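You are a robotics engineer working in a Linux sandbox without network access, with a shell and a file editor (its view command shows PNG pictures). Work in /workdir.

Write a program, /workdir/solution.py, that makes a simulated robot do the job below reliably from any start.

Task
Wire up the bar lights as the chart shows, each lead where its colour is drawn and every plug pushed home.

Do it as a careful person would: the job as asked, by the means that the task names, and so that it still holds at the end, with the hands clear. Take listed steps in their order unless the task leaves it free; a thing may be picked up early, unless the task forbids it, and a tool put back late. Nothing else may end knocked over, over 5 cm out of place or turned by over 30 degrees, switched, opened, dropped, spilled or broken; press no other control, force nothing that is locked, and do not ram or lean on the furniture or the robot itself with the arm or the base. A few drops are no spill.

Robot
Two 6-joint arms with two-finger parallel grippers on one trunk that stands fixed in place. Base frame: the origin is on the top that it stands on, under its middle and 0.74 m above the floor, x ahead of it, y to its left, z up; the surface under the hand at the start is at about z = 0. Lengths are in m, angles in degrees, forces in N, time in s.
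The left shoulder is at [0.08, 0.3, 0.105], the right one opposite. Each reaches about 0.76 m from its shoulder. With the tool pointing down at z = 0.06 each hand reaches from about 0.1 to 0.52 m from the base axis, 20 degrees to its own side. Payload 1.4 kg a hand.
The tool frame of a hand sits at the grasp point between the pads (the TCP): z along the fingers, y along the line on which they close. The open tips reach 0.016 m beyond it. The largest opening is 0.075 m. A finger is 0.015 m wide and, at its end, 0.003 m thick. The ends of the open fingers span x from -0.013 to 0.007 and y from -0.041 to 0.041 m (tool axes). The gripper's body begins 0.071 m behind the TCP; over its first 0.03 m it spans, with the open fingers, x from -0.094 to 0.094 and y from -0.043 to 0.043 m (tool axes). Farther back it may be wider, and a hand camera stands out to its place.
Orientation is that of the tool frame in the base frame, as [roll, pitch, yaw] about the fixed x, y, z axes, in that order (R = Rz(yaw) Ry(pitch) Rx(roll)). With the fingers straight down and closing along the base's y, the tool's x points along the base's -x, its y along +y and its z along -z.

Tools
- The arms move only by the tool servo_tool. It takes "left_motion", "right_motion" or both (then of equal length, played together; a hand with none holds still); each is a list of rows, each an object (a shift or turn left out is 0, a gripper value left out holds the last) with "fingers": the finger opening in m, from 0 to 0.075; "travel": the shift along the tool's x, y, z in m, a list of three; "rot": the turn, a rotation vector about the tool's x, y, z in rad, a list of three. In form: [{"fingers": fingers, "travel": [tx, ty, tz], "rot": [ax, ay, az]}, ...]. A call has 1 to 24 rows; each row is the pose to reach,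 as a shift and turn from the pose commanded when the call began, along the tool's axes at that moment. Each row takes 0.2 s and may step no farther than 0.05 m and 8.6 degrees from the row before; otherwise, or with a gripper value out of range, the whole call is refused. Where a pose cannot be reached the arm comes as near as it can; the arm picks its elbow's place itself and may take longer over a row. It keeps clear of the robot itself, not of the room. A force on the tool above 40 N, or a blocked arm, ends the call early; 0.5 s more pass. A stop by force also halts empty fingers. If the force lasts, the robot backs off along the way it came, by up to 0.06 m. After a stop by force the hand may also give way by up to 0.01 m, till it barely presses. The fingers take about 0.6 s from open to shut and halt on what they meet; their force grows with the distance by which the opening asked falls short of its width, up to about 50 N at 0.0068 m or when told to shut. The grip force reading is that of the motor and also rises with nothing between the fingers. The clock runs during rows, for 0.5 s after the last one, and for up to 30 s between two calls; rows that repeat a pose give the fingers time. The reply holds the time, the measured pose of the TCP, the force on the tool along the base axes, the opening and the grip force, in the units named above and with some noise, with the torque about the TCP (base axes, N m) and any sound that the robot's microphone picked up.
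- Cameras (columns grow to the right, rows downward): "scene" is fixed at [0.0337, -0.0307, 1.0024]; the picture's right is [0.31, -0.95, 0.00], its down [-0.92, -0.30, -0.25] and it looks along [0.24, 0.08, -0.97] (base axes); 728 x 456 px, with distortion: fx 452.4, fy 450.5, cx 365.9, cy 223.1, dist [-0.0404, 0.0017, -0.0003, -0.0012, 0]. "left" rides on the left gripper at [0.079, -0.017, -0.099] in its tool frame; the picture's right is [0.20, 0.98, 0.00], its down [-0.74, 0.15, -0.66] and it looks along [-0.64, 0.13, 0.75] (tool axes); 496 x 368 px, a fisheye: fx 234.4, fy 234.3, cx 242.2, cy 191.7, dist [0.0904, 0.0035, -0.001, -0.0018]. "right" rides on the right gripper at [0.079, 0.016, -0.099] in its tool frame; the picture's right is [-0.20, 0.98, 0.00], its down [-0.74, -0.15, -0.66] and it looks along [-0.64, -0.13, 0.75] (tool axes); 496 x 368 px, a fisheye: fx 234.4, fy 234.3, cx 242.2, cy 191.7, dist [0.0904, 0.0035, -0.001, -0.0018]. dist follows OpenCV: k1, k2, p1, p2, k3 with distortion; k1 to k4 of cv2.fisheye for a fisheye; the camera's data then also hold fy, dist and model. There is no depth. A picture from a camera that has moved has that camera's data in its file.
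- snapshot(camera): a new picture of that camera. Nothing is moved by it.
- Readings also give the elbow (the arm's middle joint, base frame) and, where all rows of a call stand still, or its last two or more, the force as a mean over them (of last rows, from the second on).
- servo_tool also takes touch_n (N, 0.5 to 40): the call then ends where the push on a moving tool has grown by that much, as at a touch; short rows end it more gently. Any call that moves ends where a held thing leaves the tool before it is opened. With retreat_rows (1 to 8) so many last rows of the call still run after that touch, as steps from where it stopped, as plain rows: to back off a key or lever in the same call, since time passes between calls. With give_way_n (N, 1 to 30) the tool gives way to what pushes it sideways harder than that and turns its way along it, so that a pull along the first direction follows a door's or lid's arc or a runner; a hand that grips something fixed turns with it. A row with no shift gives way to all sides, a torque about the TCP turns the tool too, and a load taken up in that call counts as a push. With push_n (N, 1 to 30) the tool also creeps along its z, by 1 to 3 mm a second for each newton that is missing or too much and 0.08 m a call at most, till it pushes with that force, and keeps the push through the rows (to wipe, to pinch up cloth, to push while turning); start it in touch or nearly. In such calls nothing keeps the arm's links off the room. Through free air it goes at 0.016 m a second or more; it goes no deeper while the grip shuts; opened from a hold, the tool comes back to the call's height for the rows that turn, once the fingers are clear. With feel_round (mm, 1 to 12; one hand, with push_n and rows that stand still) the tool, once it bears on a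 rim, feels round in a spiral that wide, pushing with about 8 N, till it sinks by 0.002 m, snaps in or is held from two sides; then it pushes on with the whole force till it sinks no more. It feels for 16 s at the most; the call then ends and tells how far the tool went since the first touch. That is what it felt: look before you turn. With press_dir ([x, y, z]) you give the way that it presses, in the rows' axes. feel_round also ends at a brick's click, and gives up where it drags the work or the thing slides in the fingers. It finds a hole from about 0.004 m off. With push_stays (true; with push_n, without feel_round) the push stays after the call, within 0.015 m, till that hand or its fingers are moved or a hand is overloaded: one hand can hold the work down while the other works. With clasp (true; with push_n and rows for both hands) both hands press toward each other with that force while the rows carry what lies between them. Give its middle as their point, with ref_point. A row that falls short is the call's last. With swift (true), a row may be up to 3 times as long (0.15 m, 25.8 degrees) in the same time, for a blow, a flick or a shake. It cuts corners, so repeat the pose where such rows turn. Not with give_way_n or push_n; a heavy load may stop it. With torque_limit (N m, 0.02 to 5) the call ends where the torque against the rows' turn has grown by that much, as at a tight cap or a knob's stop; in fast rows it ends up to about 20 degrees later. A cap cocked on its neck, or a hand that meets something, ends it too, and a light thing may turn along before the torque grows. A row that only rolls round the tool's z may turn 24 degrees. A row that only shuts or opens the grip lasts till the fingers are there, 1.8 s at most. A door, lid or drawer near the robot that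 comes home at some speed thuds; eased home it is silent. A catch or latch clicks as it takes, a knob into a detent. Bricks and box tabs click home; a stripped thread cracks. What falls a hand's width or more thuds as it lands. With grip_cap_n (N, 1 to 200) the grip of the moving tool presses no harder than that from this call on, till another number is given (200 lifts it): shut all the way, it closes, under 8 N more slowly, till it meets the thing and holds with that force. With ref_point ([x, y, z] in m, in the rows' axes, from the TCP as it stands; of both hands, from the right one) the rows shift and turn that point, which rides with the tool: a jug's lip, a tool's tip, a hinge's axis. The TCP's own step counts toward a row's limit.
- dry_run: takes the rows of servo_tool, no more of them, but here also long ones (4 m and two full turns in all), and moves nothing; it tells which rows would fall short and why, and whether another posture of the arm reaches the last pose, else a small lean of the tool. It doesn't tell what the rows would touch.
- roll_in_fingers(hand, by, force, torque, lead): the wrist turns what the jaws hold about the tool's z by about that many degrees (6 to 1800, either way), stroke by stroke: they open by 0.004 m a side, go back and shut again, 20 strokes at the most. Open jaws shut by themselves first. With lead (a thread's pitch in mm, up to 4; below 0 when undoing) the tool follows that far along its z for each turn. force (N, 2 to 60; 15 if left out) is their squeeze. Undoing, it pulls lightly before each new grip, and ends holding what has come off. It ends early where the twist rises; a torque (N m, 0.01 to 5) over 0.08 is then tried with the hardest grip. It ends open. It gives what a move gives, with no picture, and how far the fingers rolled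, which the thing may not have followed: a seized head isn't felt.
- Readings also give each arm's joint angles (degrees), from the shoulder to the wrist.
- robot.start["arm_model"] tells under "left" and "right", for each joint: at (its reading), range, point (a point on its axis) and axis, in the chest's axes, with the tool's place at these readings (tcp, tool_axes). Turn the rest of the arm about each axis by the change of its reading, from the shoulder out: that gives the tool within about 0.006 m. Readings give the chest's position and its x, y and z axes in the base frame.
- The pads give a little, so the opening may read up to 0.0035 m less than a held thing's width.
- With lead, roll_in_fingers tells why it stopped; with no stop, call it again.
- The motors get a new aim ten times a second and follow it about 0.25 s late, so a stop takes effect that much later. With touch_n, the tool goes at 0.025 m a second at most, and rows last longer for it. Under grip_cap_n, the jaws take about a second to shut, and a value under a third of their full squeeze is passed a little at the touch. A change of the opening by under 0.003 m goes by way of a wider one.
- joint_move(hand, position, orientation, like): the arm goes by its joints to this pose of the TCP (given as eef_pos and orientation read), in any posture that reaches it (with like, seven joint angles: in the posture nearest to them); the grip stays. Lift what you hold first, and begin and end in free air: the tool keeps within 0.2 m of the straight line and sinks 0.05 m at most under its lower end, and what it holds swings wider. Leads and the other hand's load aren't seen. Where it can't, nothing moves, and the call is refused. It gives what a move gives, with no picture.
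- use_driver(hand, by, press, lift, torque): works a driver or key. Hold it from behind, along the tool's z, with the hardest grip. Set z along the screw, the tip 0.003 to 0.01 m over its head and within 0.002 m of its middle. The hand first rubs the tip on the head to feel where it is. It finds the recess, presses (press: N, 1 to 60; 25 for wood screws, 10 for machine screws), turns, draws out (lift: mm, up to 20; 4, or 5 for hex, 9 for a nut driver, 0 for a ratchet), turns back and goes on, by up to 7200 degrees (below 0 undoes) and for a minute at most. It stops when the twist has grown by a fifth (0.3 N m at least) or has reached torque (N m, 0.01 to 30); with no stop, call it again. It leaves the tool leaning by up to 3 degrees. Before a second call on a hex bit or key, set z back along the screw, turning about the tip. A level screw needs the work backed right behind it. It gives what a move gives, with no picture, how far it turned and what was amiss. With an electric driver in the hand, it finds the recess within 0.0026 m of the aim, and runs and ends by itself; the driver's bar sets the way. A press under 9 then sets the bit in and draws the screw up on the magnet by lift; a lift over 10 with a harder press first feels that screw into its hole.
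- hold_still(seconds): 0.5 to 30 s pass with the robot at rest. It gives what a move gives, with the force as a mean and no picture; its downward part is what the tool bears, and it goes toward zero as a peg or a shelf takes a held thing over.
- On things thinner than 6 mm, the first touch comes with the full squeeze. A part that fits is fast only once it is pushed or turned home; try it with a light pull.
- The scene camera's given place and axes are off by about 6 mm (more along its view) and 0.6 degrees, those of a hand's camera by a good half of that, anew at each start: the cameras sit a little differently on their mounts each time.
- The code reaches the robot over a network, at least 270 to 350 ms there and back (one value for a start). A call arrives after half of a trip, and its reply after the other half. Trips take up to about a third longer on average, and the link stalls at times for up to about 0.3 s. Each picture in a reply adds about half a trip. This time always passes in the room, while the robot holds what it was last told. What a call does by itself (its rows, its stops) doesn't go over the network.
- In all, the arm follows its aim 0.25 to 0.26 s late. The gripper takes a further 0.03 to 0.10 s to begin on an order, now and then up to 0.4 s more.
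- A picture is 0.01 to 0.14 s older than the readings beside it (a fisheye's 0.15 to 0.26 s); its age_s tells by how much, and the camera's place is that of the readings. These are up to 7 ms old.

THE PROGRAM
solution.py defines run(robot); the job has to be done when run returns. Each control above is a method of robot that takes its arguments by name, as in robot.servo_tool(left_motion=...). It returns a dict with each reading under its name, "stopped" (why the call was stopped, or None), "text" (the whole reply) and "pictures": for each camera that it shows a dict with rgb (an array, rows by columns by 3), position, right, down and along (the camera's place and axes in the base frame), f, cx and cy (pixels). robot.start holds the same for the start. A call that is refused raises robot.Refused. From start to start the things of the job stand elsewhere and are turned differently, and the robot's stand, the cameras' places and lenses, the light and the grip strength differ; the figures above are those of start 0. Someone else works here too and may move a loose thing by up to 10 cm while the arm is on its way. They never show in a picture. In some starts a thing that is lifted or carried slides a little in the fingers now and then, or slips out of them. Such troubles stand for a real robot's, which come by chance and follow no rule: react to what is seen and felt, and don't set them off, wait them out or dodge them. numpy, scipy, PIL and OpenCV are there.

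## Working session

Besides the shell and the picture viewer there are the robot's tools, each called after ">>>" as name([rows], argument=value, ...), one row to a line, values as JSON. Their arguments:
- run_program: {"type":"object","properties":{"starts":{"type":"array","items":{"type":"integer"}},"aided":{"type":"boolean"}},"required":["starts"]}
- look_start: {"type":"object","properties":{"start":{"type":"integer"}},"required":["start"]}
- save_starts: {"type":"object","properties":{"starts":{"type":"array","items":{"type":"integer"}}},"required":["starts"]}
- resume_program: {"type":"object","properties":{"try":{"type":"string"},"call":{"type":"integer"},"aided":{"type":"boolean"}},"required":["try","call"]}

Start 0 reads:
t: 0.0
left_eef_pos: [0.3946, 0.2967, 0.1217]
left_orientation: [-179.7, -2.2, -180.0]
left_force: [0.1, 0.3, 0.3]
left_moment: [-0.04, 0.0, 0.01]
left_finger_gap: 0.0749
left_grip_force: 0.1
left_joint angles: [0.4, 26.1, 0.0, 73.6, 82.5, 89.7, 0.4]
left_elbow: [0.1952, 0.2989, 0.3421]
right_eef_pos: [0.3985, -0.2967, 0.1268]
right_orientation: [179.7, -1.3, 180.0]
right_force: [0.6, 0.1, 0.7]
right_moment: [0.05, -0.01, 0.01]
right_finger_gap: 0.075
right_grip_force: 0.1
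right_joint angles: [0.4, 26.3, 0.0, 71.9, 83.2, 89.7, 0.4]
right_elbow: [0.1962, -0.2967, 0.3409]
chest position: [0.0, 0.0, 0.1049]
chest axes: [[1.0, 0.0, 0.0], [0.0, 1.0, 0.0], [0.0, 0.0, 1.0]]
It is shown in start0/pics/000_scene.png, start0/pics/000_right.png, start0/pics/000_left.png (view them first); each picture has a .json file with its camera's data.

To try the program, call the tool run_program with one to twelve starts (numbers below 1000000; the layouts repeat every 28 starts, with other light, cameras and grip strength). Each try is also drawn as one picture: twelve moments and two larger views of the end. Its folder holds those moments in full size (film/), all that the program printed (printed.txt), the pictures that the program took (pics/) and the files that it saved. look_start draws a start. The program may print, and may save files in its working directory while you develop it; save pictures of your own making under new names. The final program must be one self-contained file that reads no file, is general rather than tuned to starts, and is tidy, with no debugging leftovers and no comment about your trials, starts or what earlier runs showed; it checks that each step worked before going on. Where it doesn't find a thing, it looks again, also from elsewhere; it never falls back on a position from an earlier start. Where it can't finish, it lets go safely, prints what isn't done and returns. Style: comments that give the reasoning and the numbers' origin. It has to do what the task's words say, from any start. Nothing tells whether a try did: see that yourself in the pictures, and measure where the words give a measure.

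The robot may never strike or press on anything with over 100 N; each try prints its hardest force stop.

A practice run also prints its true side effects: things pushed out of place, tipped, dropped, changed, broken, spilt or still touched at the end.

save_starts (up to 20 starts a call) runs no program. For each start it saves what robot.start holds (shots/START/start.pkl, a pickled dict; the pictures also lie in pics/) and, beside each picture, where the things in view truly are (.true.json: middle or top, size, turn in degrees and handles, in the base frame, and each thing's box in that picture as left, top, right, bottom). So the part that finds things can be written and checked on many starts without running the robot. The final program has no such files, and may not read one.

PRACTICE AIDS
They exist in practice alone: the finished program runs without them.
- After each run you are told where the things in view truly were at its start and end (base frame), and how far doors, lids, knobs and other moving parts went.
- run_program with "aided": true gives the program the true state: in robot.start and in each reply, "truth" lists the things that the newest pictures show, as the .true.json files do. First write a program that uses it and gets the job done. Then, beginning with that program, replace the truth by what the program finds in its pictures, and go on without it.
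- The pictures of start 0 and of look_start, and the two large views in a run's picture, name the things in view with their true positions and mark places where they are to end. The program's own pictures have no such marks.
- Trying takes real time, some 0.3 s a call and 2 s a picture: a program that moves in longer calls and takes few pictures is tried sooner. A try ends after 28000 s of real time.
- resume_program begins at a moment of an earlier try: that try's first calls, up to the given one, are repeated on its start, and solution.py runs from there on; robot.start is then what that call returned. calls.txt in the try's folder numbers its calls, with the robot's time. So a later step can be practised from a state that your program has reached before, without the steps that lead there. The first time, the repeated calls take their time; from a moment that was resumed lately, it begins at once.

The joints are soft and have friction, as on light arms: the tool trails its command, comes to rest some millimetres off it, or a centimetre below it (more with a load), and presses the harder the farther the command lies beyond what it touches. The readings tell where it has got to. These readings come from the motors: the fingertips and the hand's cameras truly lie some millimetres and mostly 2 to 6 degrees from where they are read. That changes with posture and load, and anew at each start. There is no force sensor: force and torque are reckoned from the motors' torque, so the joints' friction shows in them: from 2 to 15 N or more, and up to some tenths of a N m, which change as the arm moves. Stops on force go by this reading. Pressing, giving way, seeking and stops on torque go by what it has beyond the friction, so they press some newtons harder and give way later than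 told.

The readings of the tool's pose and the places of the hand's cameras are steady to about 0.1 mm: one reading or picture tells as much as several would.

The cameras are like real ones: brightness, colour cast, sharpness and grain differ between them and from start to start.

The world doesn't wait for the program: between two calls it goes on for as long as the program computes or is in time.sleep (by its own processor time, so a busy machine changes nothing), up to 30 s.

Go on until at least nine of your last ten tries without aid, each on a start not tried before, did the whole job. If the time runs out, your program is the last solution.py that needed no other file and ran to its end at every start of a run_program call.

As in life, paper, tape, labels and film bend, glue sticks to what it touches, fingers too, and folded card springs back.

```bash
cd /workdir; ls -laR . | head -50; cat start0/pics/*.json; nproc; free -g; python3 -c "import cv2, numpy, scipy; print(cv2.__version__, numpy.__version__, scipy.__version__)"; pip list 2>/dev/null
```

```text
.:
total 16
drwxr-xr-x  4 agent agent 4096 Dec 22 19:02 .
drwxr-xr-x 22 root  root  4096 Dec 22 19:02 ..
drwxr-xr-x  2 agent agent 4096 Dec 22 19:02 pics
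drwxr-xr-x  3 agent agent 4096 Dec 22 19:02 start0

./pics:
total 8
drwxr-xr-x 2 agent agent 4096 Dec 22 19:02 .
drwxr-xr-x 4 agent agent 4096 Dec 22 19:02 ..

./start0:
total 12
drwxr-xr-x 3 agent agent 4096 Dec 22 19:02 .
drwxr-xr-x 4 agent agent 4096 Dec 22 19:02 ..
drwxr-xr-x 2 agent agent 4096 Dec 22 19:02 pics

./start0/pics:
total 932
drwxr-xr-x 2 agent agent   4096 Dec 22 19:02 .
drwxr-xr-x 3 agent agent   4096 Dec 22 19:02 ..
-rw-r--r-- 1 agent agent    273 Jan  1  1970 000_left.json
-rw-r--r-- 1 agent agent 242338 Jan  1  1970 000_left.png
-rw-r--r-- 1 agent agent    276 Jan  1  1970 000_right.json
-rw-r--r-- 1 agent agent 232110 Jan  1  1970 000_right.png
-rw-r--r-- 1 agent agent    278 Jan  1  1970 000_scene.json
-rw-r--r-- 1 agent agent 453573 Jan  1  1970 000_scene.png
{"position": [0.319, 0.2815, 0.2241], "right": [-0.2016, 0.9795, 0.0035], "down": [0.7633, 0.1548, 0.6271], "along": [0.6138, 0.1291, -0.7789], "f": 234.4, "cx": 242.2, "cy": 191.7, "fy": 234.3, "dist": [0.0904, 0.0035, -0.001, -0.0018], "model": "fisheye", "age_s": 0.196}{"position": [0.3216, -0.2801, 0.2294], "right": [0.2049, 0.9788, 0.0002], "down": [0.7537, -0.1579, 0.6379], "along": [0.6244, -0.1304, -0.7701], "f": 234.4, "cx": 242.2, "cy": 191.7, "fy": 234.3, "dist": [0.0904, 0.0035, -0.001, -0.0018], "model": "fisheye", "age_s": 0.202}{"position": [0.0337, -0.0307, 1.0024], "right": [0.312, -0.9501, 0.0], "down": [-0.9192, -0.3019, -0.2529], "along": [0.2403, 0.0789, -0.9675], "f": 452.4, "cx": 365.9, "cy": 223.1, "fy": 450.5, "dist": [-0.0404, 0.0017, -0.0003, -0.0012, 0], "model": "radial", "age_s": 0.046}2
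               total        used        free      shared  buff/cache   available
Mem:               3           0           3           0           0           3
Swap:              0           0           0
4.12.0 2.3.5 1.16.1
```

View /workdir/start0/pics/000_scene.png

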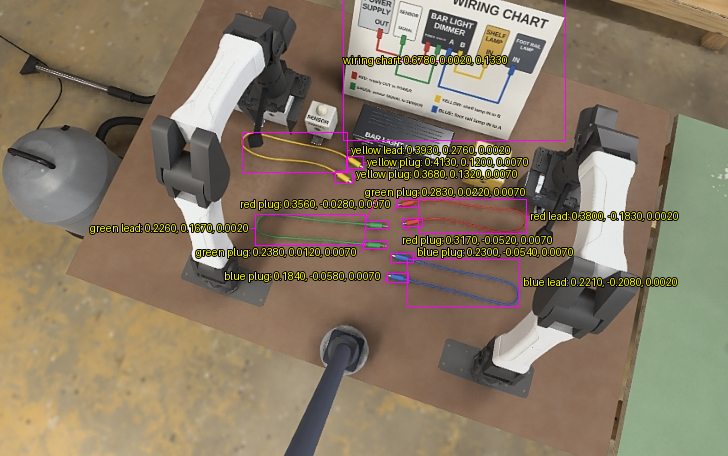

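View /workdir/start0/pics/000_left.png

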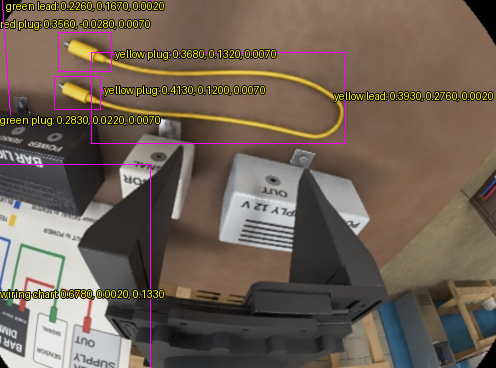

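View /workdir/start0/pics/000_right.png

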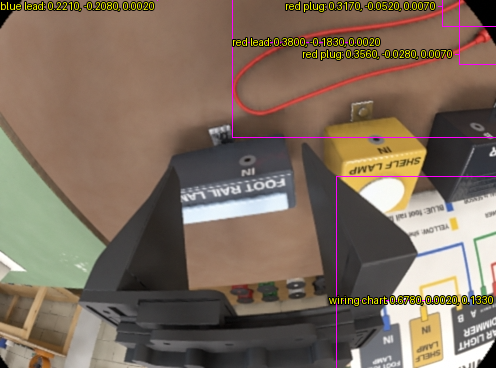

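>>> save_starts(starts=[0,1,2,3,4,5,6,7,8,9,10,11,12,13,14,15,16,17,18,19])

```text
shots/0: start.pkl, pics/000_scene.true.json, pics/000_right.true.json, pics/000_left.true.json
shots/1: start.pkl, pics/000_scene.true.json, pics/000_right.true.json, pics/000_left.true.json
shots/2: start.pkl, pics/000_scene.true.json, pics/000_right.true.json, pics/000_left.true.json
shots/3: start.pkl, pics/000_scene.true.json, pics/000_right.true.json, pics/000_left.true.json
shots/4: start.pkl, pics/000_scene.true.json, pics/000_right.true.json, pics/000_left.true.json
shots/5: start.pkl, pics/000_scene.true.json, pics/000_right.true.json, pics/000_left.true.json
shots/6: start.pkl, pics/000_scene.true.json, pics/000_right.true.json, pics/000_left.true.json
shots/7: start.pkl, pics/000_scene.true.json, pics/000_right.true.json, pics/000_left.true.json
shots/8: start.pkl, pics/000_scene.true.json, pics/000_right.true.json, pics/000_left.true.json
shots/9: start.pkl, pics/000_scene.true.json, pics/000_right.true.json, pics/000_left.true.json
shots/10: start.pkl, pics/000_scene.true.json, pics/000_right.true.json, pics/000_left.true.json
shots/11: start.pkl, pics/000_scene.true.json, pics/000_right.true.json, pics/000_left.true.json
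shots/12: start.pkl, pics/000_scene.true.json, pics/000_right.true.json, pics/000_left.true.json
shots/13: start.pkl, pics/000_scene.true.json, pics/000_right.true.json, pics/000_left.true.json
shots/14: start.pkl, pics/000_scene.true.json, pics/000_right.true.json, pics/000_left.true.json
shots/15: start.pkl, pics/000_scene.true.json, pics/000_right.true.json, pics/000_left.true.json
shots/16: start.pkl, pics/000_scene.true.json, pics/000_right.true.json, pics/000_left.true.json
shots/17: start.pkl, pics/000_scene.true.json, pics/000_right.true.json, pics/000_left.true.json
shots/18: start.pkl, pics/000_scene.true.json, pics/000_right.true.json, pics/000_left.true.json
shots/19: start.pkl, pics/000_scene.true.json, pics/000_right.true.json, pics/000_left.true.json
```

>>> look_start(start=1)

```text
t: 0.0
left_eef_pos: [0.397, 0.2967, 0.1021]
left_orientation: [-179.8, -1.4, 179.9]
left_force: [-0.7, -0.7, 0.4]
left_moment: [-0.01, -0.02, 0.02]
left_finger_gap: 0.075
left_grip_force: 0.0
left_joint angles: [0.4, 25.8, 0.0, 78.4, 77.3, 89.8, 0.4]
left_elbow: [0.1948, 0.2983, 0.3435]
right_eef_pos: [0.3973, -0.2966, 0.118]
right_orientation: [179.8, -2.2, 179.8]
right_force: [-0.2, 1.1, -0.8]
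right_moment: [0.0, -0.06, -0.03]
right_finger_gap: 0.075
right_grip_force: 0.1
right_joint angles: [0.4, 26.7, 0.0, 73.5, 82.0, 89.8, 0.5]
right_elbow: [0.1988, -0.2985, 0.3406]
chest position: [0.0, 0.0, 0.1051]
chest axes: [[1.0, 0.0, 0.0], [0.0, 1.0, 0.0], [0.0, 0.0, 1.0]]
pictures: runs/002_start1/pics/000_scene.png, runs/002_start1/pics/000_right.png, runs/002_start1/pics/000_left.png
```

>>> save_starts(starts=[20,21,22,23,24,25,26,27,28,29,30,31,32,33,34,35,36,37,38,39])

```text
shots/20: start.pkl, pics/000_scene.true.json, pics/000_right.true.json, pics/000_left.true.json
shots/21: start.pkl, pics/000_scene.true.json, pics/000_right.true.json, pics/000_left.true.json
shots/22: start.pkl, pics/000_scene.true.json, pics/000_right.true.json, pics/000_left.true.json
shots/23: start.pkl, pics/000_scene.true.json, pics/000_right.true.json, pics/000_left.true.json
shots/24: start.pkl, pics/000_scene.true.json, pics/000_right.true.json, pics/000_left.true.json
shots/25: start.pkl, pics/000_scene.true.json, pics/000_right.true.json, pics/000_left.true.json
shots/26: start.pkl, pics/000_scene.true.json, pics/000_right.true.json, pics/000_left.true.json
shots/27: start.pkl, pics/000_scene.true.json, pics/000_right.true.json, pics/000_left.true.json
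shots/28: start.pkl, pics/000_scene.true.json, pics/000_right.true.json, pics/000_left.true.json
shots/29: start.pkl, pics/000_scene.true.json, pics/000_right.true.json, pics/000_left.true.json
shots/30: start.pkl, pics/000_scene.true.json, pics/000_right.true.json, pics/000_left.true.json
shots/31: start.pkl, pics/000_scene.true.json, pics/000_right.true.json, pics/000_left.true.json
shots/32: start.pkl, pics/000_scene.true.json, pics/000_right.true.json, pics/000_left.true.json
shots/33: start.pkl, pics/000_scene.true.json, pics/000_right.true.json, pics/000_left.true.json
shots/34: start.pkl, pics/000_scene.true.json, pics/000_right.true.json, pics/000_left.true.json
shots/35: start.pkl, pics/000_scene.true.json, pics/000_right.true.json, pics/000_left.true.json
shots/36: start.pkl, pics/000_scene.true.json, pics/000_right.true.json, pics/000_left.true.json
shots/37: start.pkl, pics/000_scene.true.json, pics/000_right.true.json, pics/000_left.true.json
shots/38: start.pkl, pics/000_scene.true.json, pics/000_right.true.json, pics/000_left.true.json
shots/39: start.pkl, pics/000_scene.true.json, pics/000_right.true.json, pics/000_left.true.json
```

```bash
cd /workdir; ls -R shots/0 runs; for f in shots/0/pics/*.true.json; do echo $f; cat $f; echo; done; python3 -c "
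import pickle
d=pickle.load(open('shots/0/start.pkl','rb'))
for k,v in d.items():
    if k=='pictures':
        for c,p in v.items():
            print(c,{a:(b if a!='rgb' else b.shape) for a,b in p.items()})
    else: print(k,':',v)
"
```

```text
runs:
002_start1

runs/002_start1:
pics

runs/002_start1/pics:
000_left.json
000_left.png
000_right.json
000_right.png
000_scene.json
000_scene.png

shots/0:
pics
start.pkl

shots/0/pics:
000_left.json
000_left.png
000_left.true.json
000_right.json
000_right.png
000_right.true.json
000_scene.json
000_scene.png
000_scene.true.json
shots/0/pics/000_left.true.json
{"time_s": 0.0, "things": [{"name": "red lead", "centre": [0.38, -0.183, 0.002], "corners": [[0.367, -0.047, 0.006], [0.328, -0.07, 0.006], [0.387, -0.298, 0.002], [0.42, -0.288, 0.002]], "top_z": 0.006}, {"name": "red plug", "centre": [0.317, -0.052, 0.007], "size": [0.013, 0.013, 0.048], "yaw": -176.0, "tilt": 90, "foot_top_z": [0.0, 0.013]}, {"name": "red plug", "centre": [0.356, -0.028, 0.007], "size": [0.013, 0.013, 0.048], "yaw": 95.0, "tilt": 90, "foot_top_z": [0.0, 0.013], "box": [-34, 20, -11, 52]}, {"name": "green lead", "centre": [0.226, 0.167, 0.002], "corners": [[0.217, 0.281, 0.002], [0.183, 0.274, 0.002], [0.233, 0.035, 0.006], [0.278, 0.046, 0.006]], "top_z": 0.006, "box": [6, -102, 296, -29]}, {"name": "green plug", "centre": [0.238, 0.012, 0.007], "size": [0.013, 0.013, 0.052], "yaw": -180.0, "tilt": 90, "foot_top_z": [0.0, 0.013]}, {"name": "green plug", "centre": [0.283, 0.022, 0.007], "size": [0.013, 0.013, 0.052], "yaw": 18.0, "tilt": 90, "foot_top_z": [0.0, 0.013], "box": [-3, -53, 23, -26]}, {"name": "yellow lead", "centre": [0.393, 0.276, 0.002], "corners": [[0.399, 0.39, 0.002], [0.368, 0.388, 0.002], [0.374, 0.153, 0.006], [0.418, 0.141, 0.006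]], "top_z": 0.006, "box": [91, 52, 345, 143]}, {"name": "yellow plug", "centre": [0.368, 0.132, 0.007], "size": [0.013, 0.013, 0.048], "yaw": 150.0, "tilt": 90, "foot_top_z": [0.0, 0.013], "box": [58, 32, 111, 71]}, {"name": "yellow plug", "centre": [0.413, 0.12, 0.007], "size": [0.013, 0.013, 0.048], "yaw": 112.0, "tilt": 90, "foot_top_z": [0.0, 0.013], "box": [54, 76, 100, 109]}, {"name": "blue lead", "centre": [0.221, -0.208, 0.002], "corners": [[0.232, -0.076, 0.006], [0.186, -0.08, 0.006], [0.214, -0.322, 0.002], [0.248, -0.318, 0.002]], "top_z": 0.006}, {"name": "blue plug", "centre": [0.184, -0.058, 0.007], "size": [0.013, 0.013, 0.048], "yaw": 177.0, "tilt": 90, "foot_top_z": [0.0, 0.013]}, {"name": "blue plug", "centre": [0.23, -0.054, 0.007], "size": [0.013, 0.013, 0.048], "yaw": 12.0, "tilt": 90, "foot_top_z": [0.0, 0.013]}, {"name": "wiring chart", "centre": [0.678, 0.002, 0.133], "size": [0.42, 0.193, 0.265], "yaw": -89.0, "tilt": 0, "foot_top_z": [0.0, 0.265], "box": [-54, 164, 150, 427]}]}
shots/0/pics/000_right.true.json
{"time_s": 0.0, "things": [{"name": "red lead", "centre": [0.38, -0.183, 0.002], "corners": [[0.367, -0.047, 0.006], [0.328, -0.07, 0.006], [0.387, -0.298, 0.002], [0.42, -0.288, 0.002]], "top_z": 0.006, "box": [232, -47, 497, 137]}, {"name": "red plug", "centre": [0.317, -0.052, 0.007], "size": [0.013, 0.013, 0.048], "yaw": -176.0, "tilt": 90, "foot_top_z": [0.0, 0.013], "box": [442, -45, 510, 26]}, {"name": "red plug", "centre": [0.356, -0.028, 0.007], "size": [0.013, 0.013, 0.048], "yaw": 95.0, "tilt": 90, "foot_top_z": [0.0, 0.013], "box": [459, -2, 519, 64]}, {"name": "green lead", "centre": [0.226, 0.167, 0.002], "corners": [[0.217, 0.281, 0.002], [0.183, 0.274, 0.002], [0.233, 0.035, 0.006], [0.278, 0.046, 0.006]], "top_z": 0.006},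 {"name": "green plug", "centre": [0.238, 0.012, 0.007], "size": [0.013, 0.013, 0.052], "yaw": -180.0, "tilt": 90, "foot_top_z": [0.0, 0.013]}, {"name": "green plug", "centre": [0.283, 0.022, 0.007], "size": [0.013, 0.013, 0.052], "yaw": 18.0, "tilt": 90, "foot_top_z": [0.0, 0.013]}, {"name": "yellow lead", "centre": [0.393, 0.276, 0.002], "corners": [[0.399, 0.39, 0.002], [0.368, 0.388, 0.002], [0.374, 0.153, 0.006], [0.418, 0.141, 0.006]], "top_z": 0.006}, {"name": "yellow plug", "centre": [0.368, 0.132, 0.007], "size": [0.013, 0.013, 0.048], "yaw": 150.0, "tilt": 90, "foot_top_z": [0.0, 0.013]}, {"name": "yellow plug", "centre": [0.413, 0.12, 0.007], "size": [0.013, 0.013, 0.048], "yaw": 112.0, "tilt": 90, "foot_top_z": [0.0, 0.013]}, {"name": "blue lead", "centre": [0.221, -0.208, 0.002], "corners": [[0.232, -0.076, 0.006], [0.186, -0.08, 0.006], [0.214, -0.322, 0.002], [0.248, -0.318, 0.002]], "top_z": 0.006, "box": [131, -101, 311, -59]}, {"name": "blue plug", "centre": [0.184, -0.058, 0.007], "size": [0.013, 0.013, 0.048], "yaw": 177.0, "tilt": 90, "foot_top_z": [0.0, 0.013]}, {"name": "blue plug", "centre": [0.23, -0.054, 0.007], "size": [0.013, 0.013, 0.048], "yaw": 12.0, "tilt": 90, "foot_top_z": [0.0, 0.013]}, {"name": "wiring chart", "centre": [0.678, 0.002, 0.133], "size": [0.42, 0.193, 0.265], "yaw": -89.0, "tilt": 0, "foot_top_z": [0.0, 0.265], "box": [336, 176, 539, 422]}]}
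shots/0/pics/000_scene.true.json
{"time_s": 0.0, "things": [{"name": "red lead", "centre": [0.38, -0.183, 0.002], "corners": [[0.367, -0.047, 0.006], [0.328, -0.07, 0.006], [0.387, -0.298, 0.002], [0.42, -0.288, 0.002]], "top_z": 0.006, "box": [418, 199, 526, 233]}, {"name": "red plug", "centre": [0.317, -0.052, 0.007], "size": [0.013, 0.013, 0.048], "yaw": -176.0, "tilt": 90, "foot_top_z": [0.0, 0.013], "box": [402, 218, 422, 226]}, {"name": "red plug", "centre": [0.356, -0.028, 0.007], "size": [0.013, 0.013, 0.048], "yaw": 95.0, "tilt": 90, "foot_top_z": [0.0, 0.013], "box": [397, 199, 418, 207]}, {"name": "green lead", "centre": [0.226, 0.167, 0.002], "corners": [[0.217, 0.281, 0.002], [0.183, 0.274, 0.002], [0.233, 0.035, 0.006], [0.278, 0.046, 0.006]], "top_z": 0.006, "box": [255, 214, 365, 245]}, {"name": "green plug", "centre": [0.238, 0.012, 0.007], "size": [0.013, 0.013, 0.052], "yaw": -180.0, "tilt": 90, "foot_top_z": [0.0, 0.013], "box": [363, 241, 387, 248]}, {"name": "green plug", "centre": [0.283, 0.022, 0.007], "size": [0.013, 0.013, 0.052], "yaw": 18.0, "tilt": 90, "foot_top_z": [0.0, 0.013], "box": [365, 221, 388, 228]}, {"name": "yellow lead", "centre": [0.393, 0.276, 0.002], "corners": [[0.399, 0.39, 0.002], [0.368, 0.388, 0.002], [0.374, 0.153, 0.006], [0.418, 0.141, 0.006]], "top_z": 0.006, "box": [242, 132, 347, 172]}, {"name": "yellow plug", "centre": [0.368, 0.132, 0.007], "size": [0.013, 0.013, 0.048], "yaw": 150.0, "tilt": 90, "foot_top_z": [0.0, 0.013], "box": [335, 171, 352, 183]}, {"name": "yellow plug", "centre": [0.413, 0.12, 0.007], "size": [0.013, 0.013, 0.048], "yaw": 112.0, "tilt": 90, "foot_top_z": [0.0, 0.013], "box": [346, 156, 363, 168]}, {"name": "blue lead", "centre": [0.221, -0.208, 0.002], "corners": [[0.232, -0.076, 0.006], [0.186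, -0.08, 0.006], [0.214, -0.322, 0.002], [0.248, -0.318, 0.002]], "top_z": 0.006, "box": [407, 259, 519, 306]}, {"name": "blue plug", "centre": [0.184, -0.058, 0.007], "size": [0.013, 0.013, 0.048], "yaw": 177.0, "tilt": 90, "foot_top_z": [0.0, 0.013], "box": [387, 273, 408, 282]}, {"name": "blue plug", "centre": [0.23, -0.054, 0.007], "size": [0.013, 0.013, 0.048], "yaw": 12.0, "tilt": 90, "foot_top_z": [0.0, 0.013], "box": [391, 253, 413, 262]}, {"name": "wiring chart", "centre": [0.678, 0.002, 0.133], "size": [0.42, 0.193, 0.265], "yaw": -89.0, "tilt": 0, "foot_top_z": [0.0, 0.265], "box": [343, -19, 565, 140]}]}
stopped : None
text : t: 0.0
left_eef_pos: [0.3946, 0.2967, 0.1217]
left_orientation: [-179.7, -2.2, -180.0]
left_force: [0.1, 0.3, 0.3]
left_moment: [-0.04, 0.0, 0.01]
left_finger_gap: 0.0749
left_grip_force: 0.1
left_joint angles: [0.4, 26.1, 0.0, 73.6, 82.5, 89.7, 0.4]
left_elbow: [0.1952, 0.2989, 0.3421]
right_eef_pos: [0.3985, -0.2967, 0.1268]
right_orientation: [179.7, -1.3, 180.0]
right_force: [0.6, 0.1, 0.7]
right_moment: [0.05, -0.01, 0.01]
right_finger_gap: 0.075
right_grip_force: 0.1
right_joint angles: [0.4, 26.3, 0.0, 71.9, 83.2, 89.7, 0.4]
right_elbow: [0.1962, -0.2967, 0.3409]
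chest position: [0.0, 0.0, 0.1049]
chest axes: [[1.0, 0.0, 0.0], [0.0, 1.0, 0.0], [0.0, 0.0, 1.0]]
t : 0.0
left_eef_pos : [0.3946, 0.2967, 0.1217]
left_orientation : [-179.7, -2.2, -180.0]
left_force : [0.1, 0.3, 0.3]
left_moment : [-0.04, 0.0, 0.01]
left_finger_gap : 0.0749
left_grip_force : 0.1
left_joint angles : [0.4, 26.1, 0.0, 73.6, 82.5, 89.7, 0.4]
left_elbow : [0.1952, 0.2989, 0.3421]
right_eef_pos : [0.3985, -0.2967, 0.1268]
right_orientation : [179.7, -1.3, 180.0]
right_force : [0.6, 0.1, 0.7]
right_moment : [0.05, -0.01, 0.01]
right_finger_gap : 0.075
right_grip_force : 0.1
right_joint angles : [0.4, 26.3, 0.0, 71.9, 83.2, 89.7, 0.4]
right_elbow : [0.1962, -0.2967, 0.3409]
chest position : [0.0, 0.0, 0.1049]
chest axes : [[1.0, 0.0, 0.0], [0.0, 1.0, 0.0], [0.0, 0.0, 1.0]]
scene {'position': array([ 0.0337, -0.0307,  1.0024]), 'right': array([ 0.312 , -0.9501,  0.    ]), 'down': array([-0.9192, -0.3019, -0.2529]), 'along': array([ 0.2403,  0.0789, -0.9675]), 'f': 452.4, 'cx': 365.9, 'cy': 223.1, 'fy': 450.5, 'dist': array([-0.0404,  0.0017, -0.0003, -0.0012,  0.    ]), 'model': 'radial', 'age_s': 0.046, 'rgb': (456, 728, 3)}
right {'position': array([ 0.3216, -0.2801,  0.2294]), 'right': array([2.049e-01, 9.788e-01, 2.000e-04]), 'down': array([ 0.7537, -0.1579,  0.6379]), 'along': array([ 0.6244, -0.1304, -0.7701]), 'f': 234.4, 'cx': 242.2, 'cy': 191.7, 'fy': 234.3, 'dist': array([ 0.0904,  0.0035, -0.001 , -0.0018]), 'model': 'fisheye', 'age_s': 0.202, 'rgb': (368, 496, 3)}
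left {'position': array([0.319 , 0.2815, 0.2241]), 'right': array([-0.2016,  0.9795,  0.0035]), 'down': array([0.7633, 0.1548, 0.6271]), 'along': array([ 0.6138,  0.1291, -0.7789]), 'f': 234.4, 'cx': 242.2, 'cy': 191.7, 'fy': 234.3, 'dist': array([ 0.0904,  0.0035, -0.001 , -0.0018]), 'model': 'fisheye', 'age_s': 0.196, 'rgb': (368, 496, 3)}
arm_model : {'left': {'at': [0.38, 26.06, 0.0, 73.61, 82.48, 89.72, 0.39], 'range': [[-148.0, 173.0], [-88.0, 118.0], [0.0, 0.0], [2.0, 175.0], [-88.0, 88.0], [2.0, 178.0], [-118.0, 118.0]], 'point': [[0.06, 0.3, -0.0409], [0.08, 0.2998, 0.0], [0.08, 0.2998, 0.0], [0.196, 0.2991, 0.2372], [0.4476, 0.2974, 0.2552], [0.4843, 0.2972, 0.1797], [0.4435, 0.2973, 0.1459]], 'axis': [[0.0, 0.0, -1.0], [0.0066, 1.0, 0.0], [0.0, 0.0, 0.0], [0.0066, 1.0, 0.0], [0.0066, 1.0, 0.0], [0.9993, -0.0066, -0.0376], [0.0377, 0.0046, 0.9993]], 'slides': [False, False, False, False, False, False, False], 'tcp': [0.3946, 0.2967, 0.0167], 'tool_axes': [[-0.9993, -0.0001, 0.0377], [-0.0003, 1.0, -0.0046], [-0.0377, -0.0046, -0.9993]]}, 'right': {'at': [0.38, 26.34, 0.0, 71.85, 83.15, 89.7, 0.38], 'range': [[-148.0, 173.0], [-88.0, 118.0], [0.0, 0.0], [2.0, 175.0], [-88.0, 88.0], [2.0, 178.0], [-118.0, 118.0]], 'point': [[0.06, -0.3, -0.0409], [0.08, -0.2998, 0.0], [0.08, -0.2998, 0.0], [0.1971, -0.2991, 0.2366], [0.4482, -0.2974, 0.2611], [0.4859, -0.2972, 0.1862], [0.4456, -0.2973, 0.1518]], 'axis': [[0.0, 0.0, 1.0], [-0.0066, 1.0, 0.0], [0.0, 0.0, 0.0], [-0.0066, 1.0, 0.0], [-0.0066, 1.0, 0.0], [-0.9997, -0.0066, 0.0235], [-0.0235, 0.0051, -0.9997]], 'slides': [False, False, False, False, False, False, False], 'tcp': [0.3985, -0.2966, 0.0219], 'tool_axes': [[-0.9997, 0.0001, 0.0235], [0.0002, 1.0, 0.0051], [-0.0235, 0.0051, -0.9997]]}}
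```

```bash
cd /workdir; mkdir -p v tools; cat > tools/mont.py <<'E'
import sys, cv2, numpy as np
def mont(ims, cols, out, scale=1.0, labels=None):
    ims=[cv2.resize(i,None,fx=scale,fy=scale,interpolation=cv2.INTER_CUBIC if scale>1 else cv2.INTER_AREA) if scale!=1 else i.copy() for i in ims]
    h=max(i.shape[0] for i in ims); w=max(i.shape[1] for i in ims)
    rows=(len(ims)+cols-1)//cols
    M=np.zeros((rows*h,cols*w,3),np.uint8)
    for k,i in enumerate(ims):
        if i.ndim==2: i=cv2.cvtColor(i,cv2.COLOR_GRAY2BGR)
        if labels: cv2.putText(i,str(labels[k]),(4,16),cv2.FONT_HERSHEY_SIMPLEX,0.55,(0,0,0),3);cv2.putText(i,str(labels[k]),(4,16),cv2.FONT_HERSHEY_SIMPLEX,0.55,(255,255,255),1)
        M[(k//cols)*h:(k//cols)*h+i.shape[0],(k%cols)*w:(k%cols)*w+i.shape[1]]=i
    cv2.imwrite(out,M)
if __name__=='__main__':
    out=sys.argv[1]; cols=int(sys.argv[2]); sc=float(sys.argv[3]); fs=sys.argv[4:]
    mont([cv2.imread(f) for f in fs],cols,out,sc,[f.split('/')[-1][:-4] for f in fs])
E
python3 - <<'E'
import sys; sys.path.insert(0,'tools')
from mont import *
for a in range(0,28,6):
    r=list(range(a,min(a+6,30)))
    mont([cv2.imread(f'shots/{i}/pics/000_scene.png') for i in r],2,f'v/sc{a}.png',1.0,r)
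im=cv2.imread('shots/0/pics/000_scene.png')
cv2.imwrite('v/s0.png',cv2.resize(im[0:320,220:600],None,fx=4,fy=4,interpolation=cv2.INTER_CUBIC))
E
```

```text
(no output)
```

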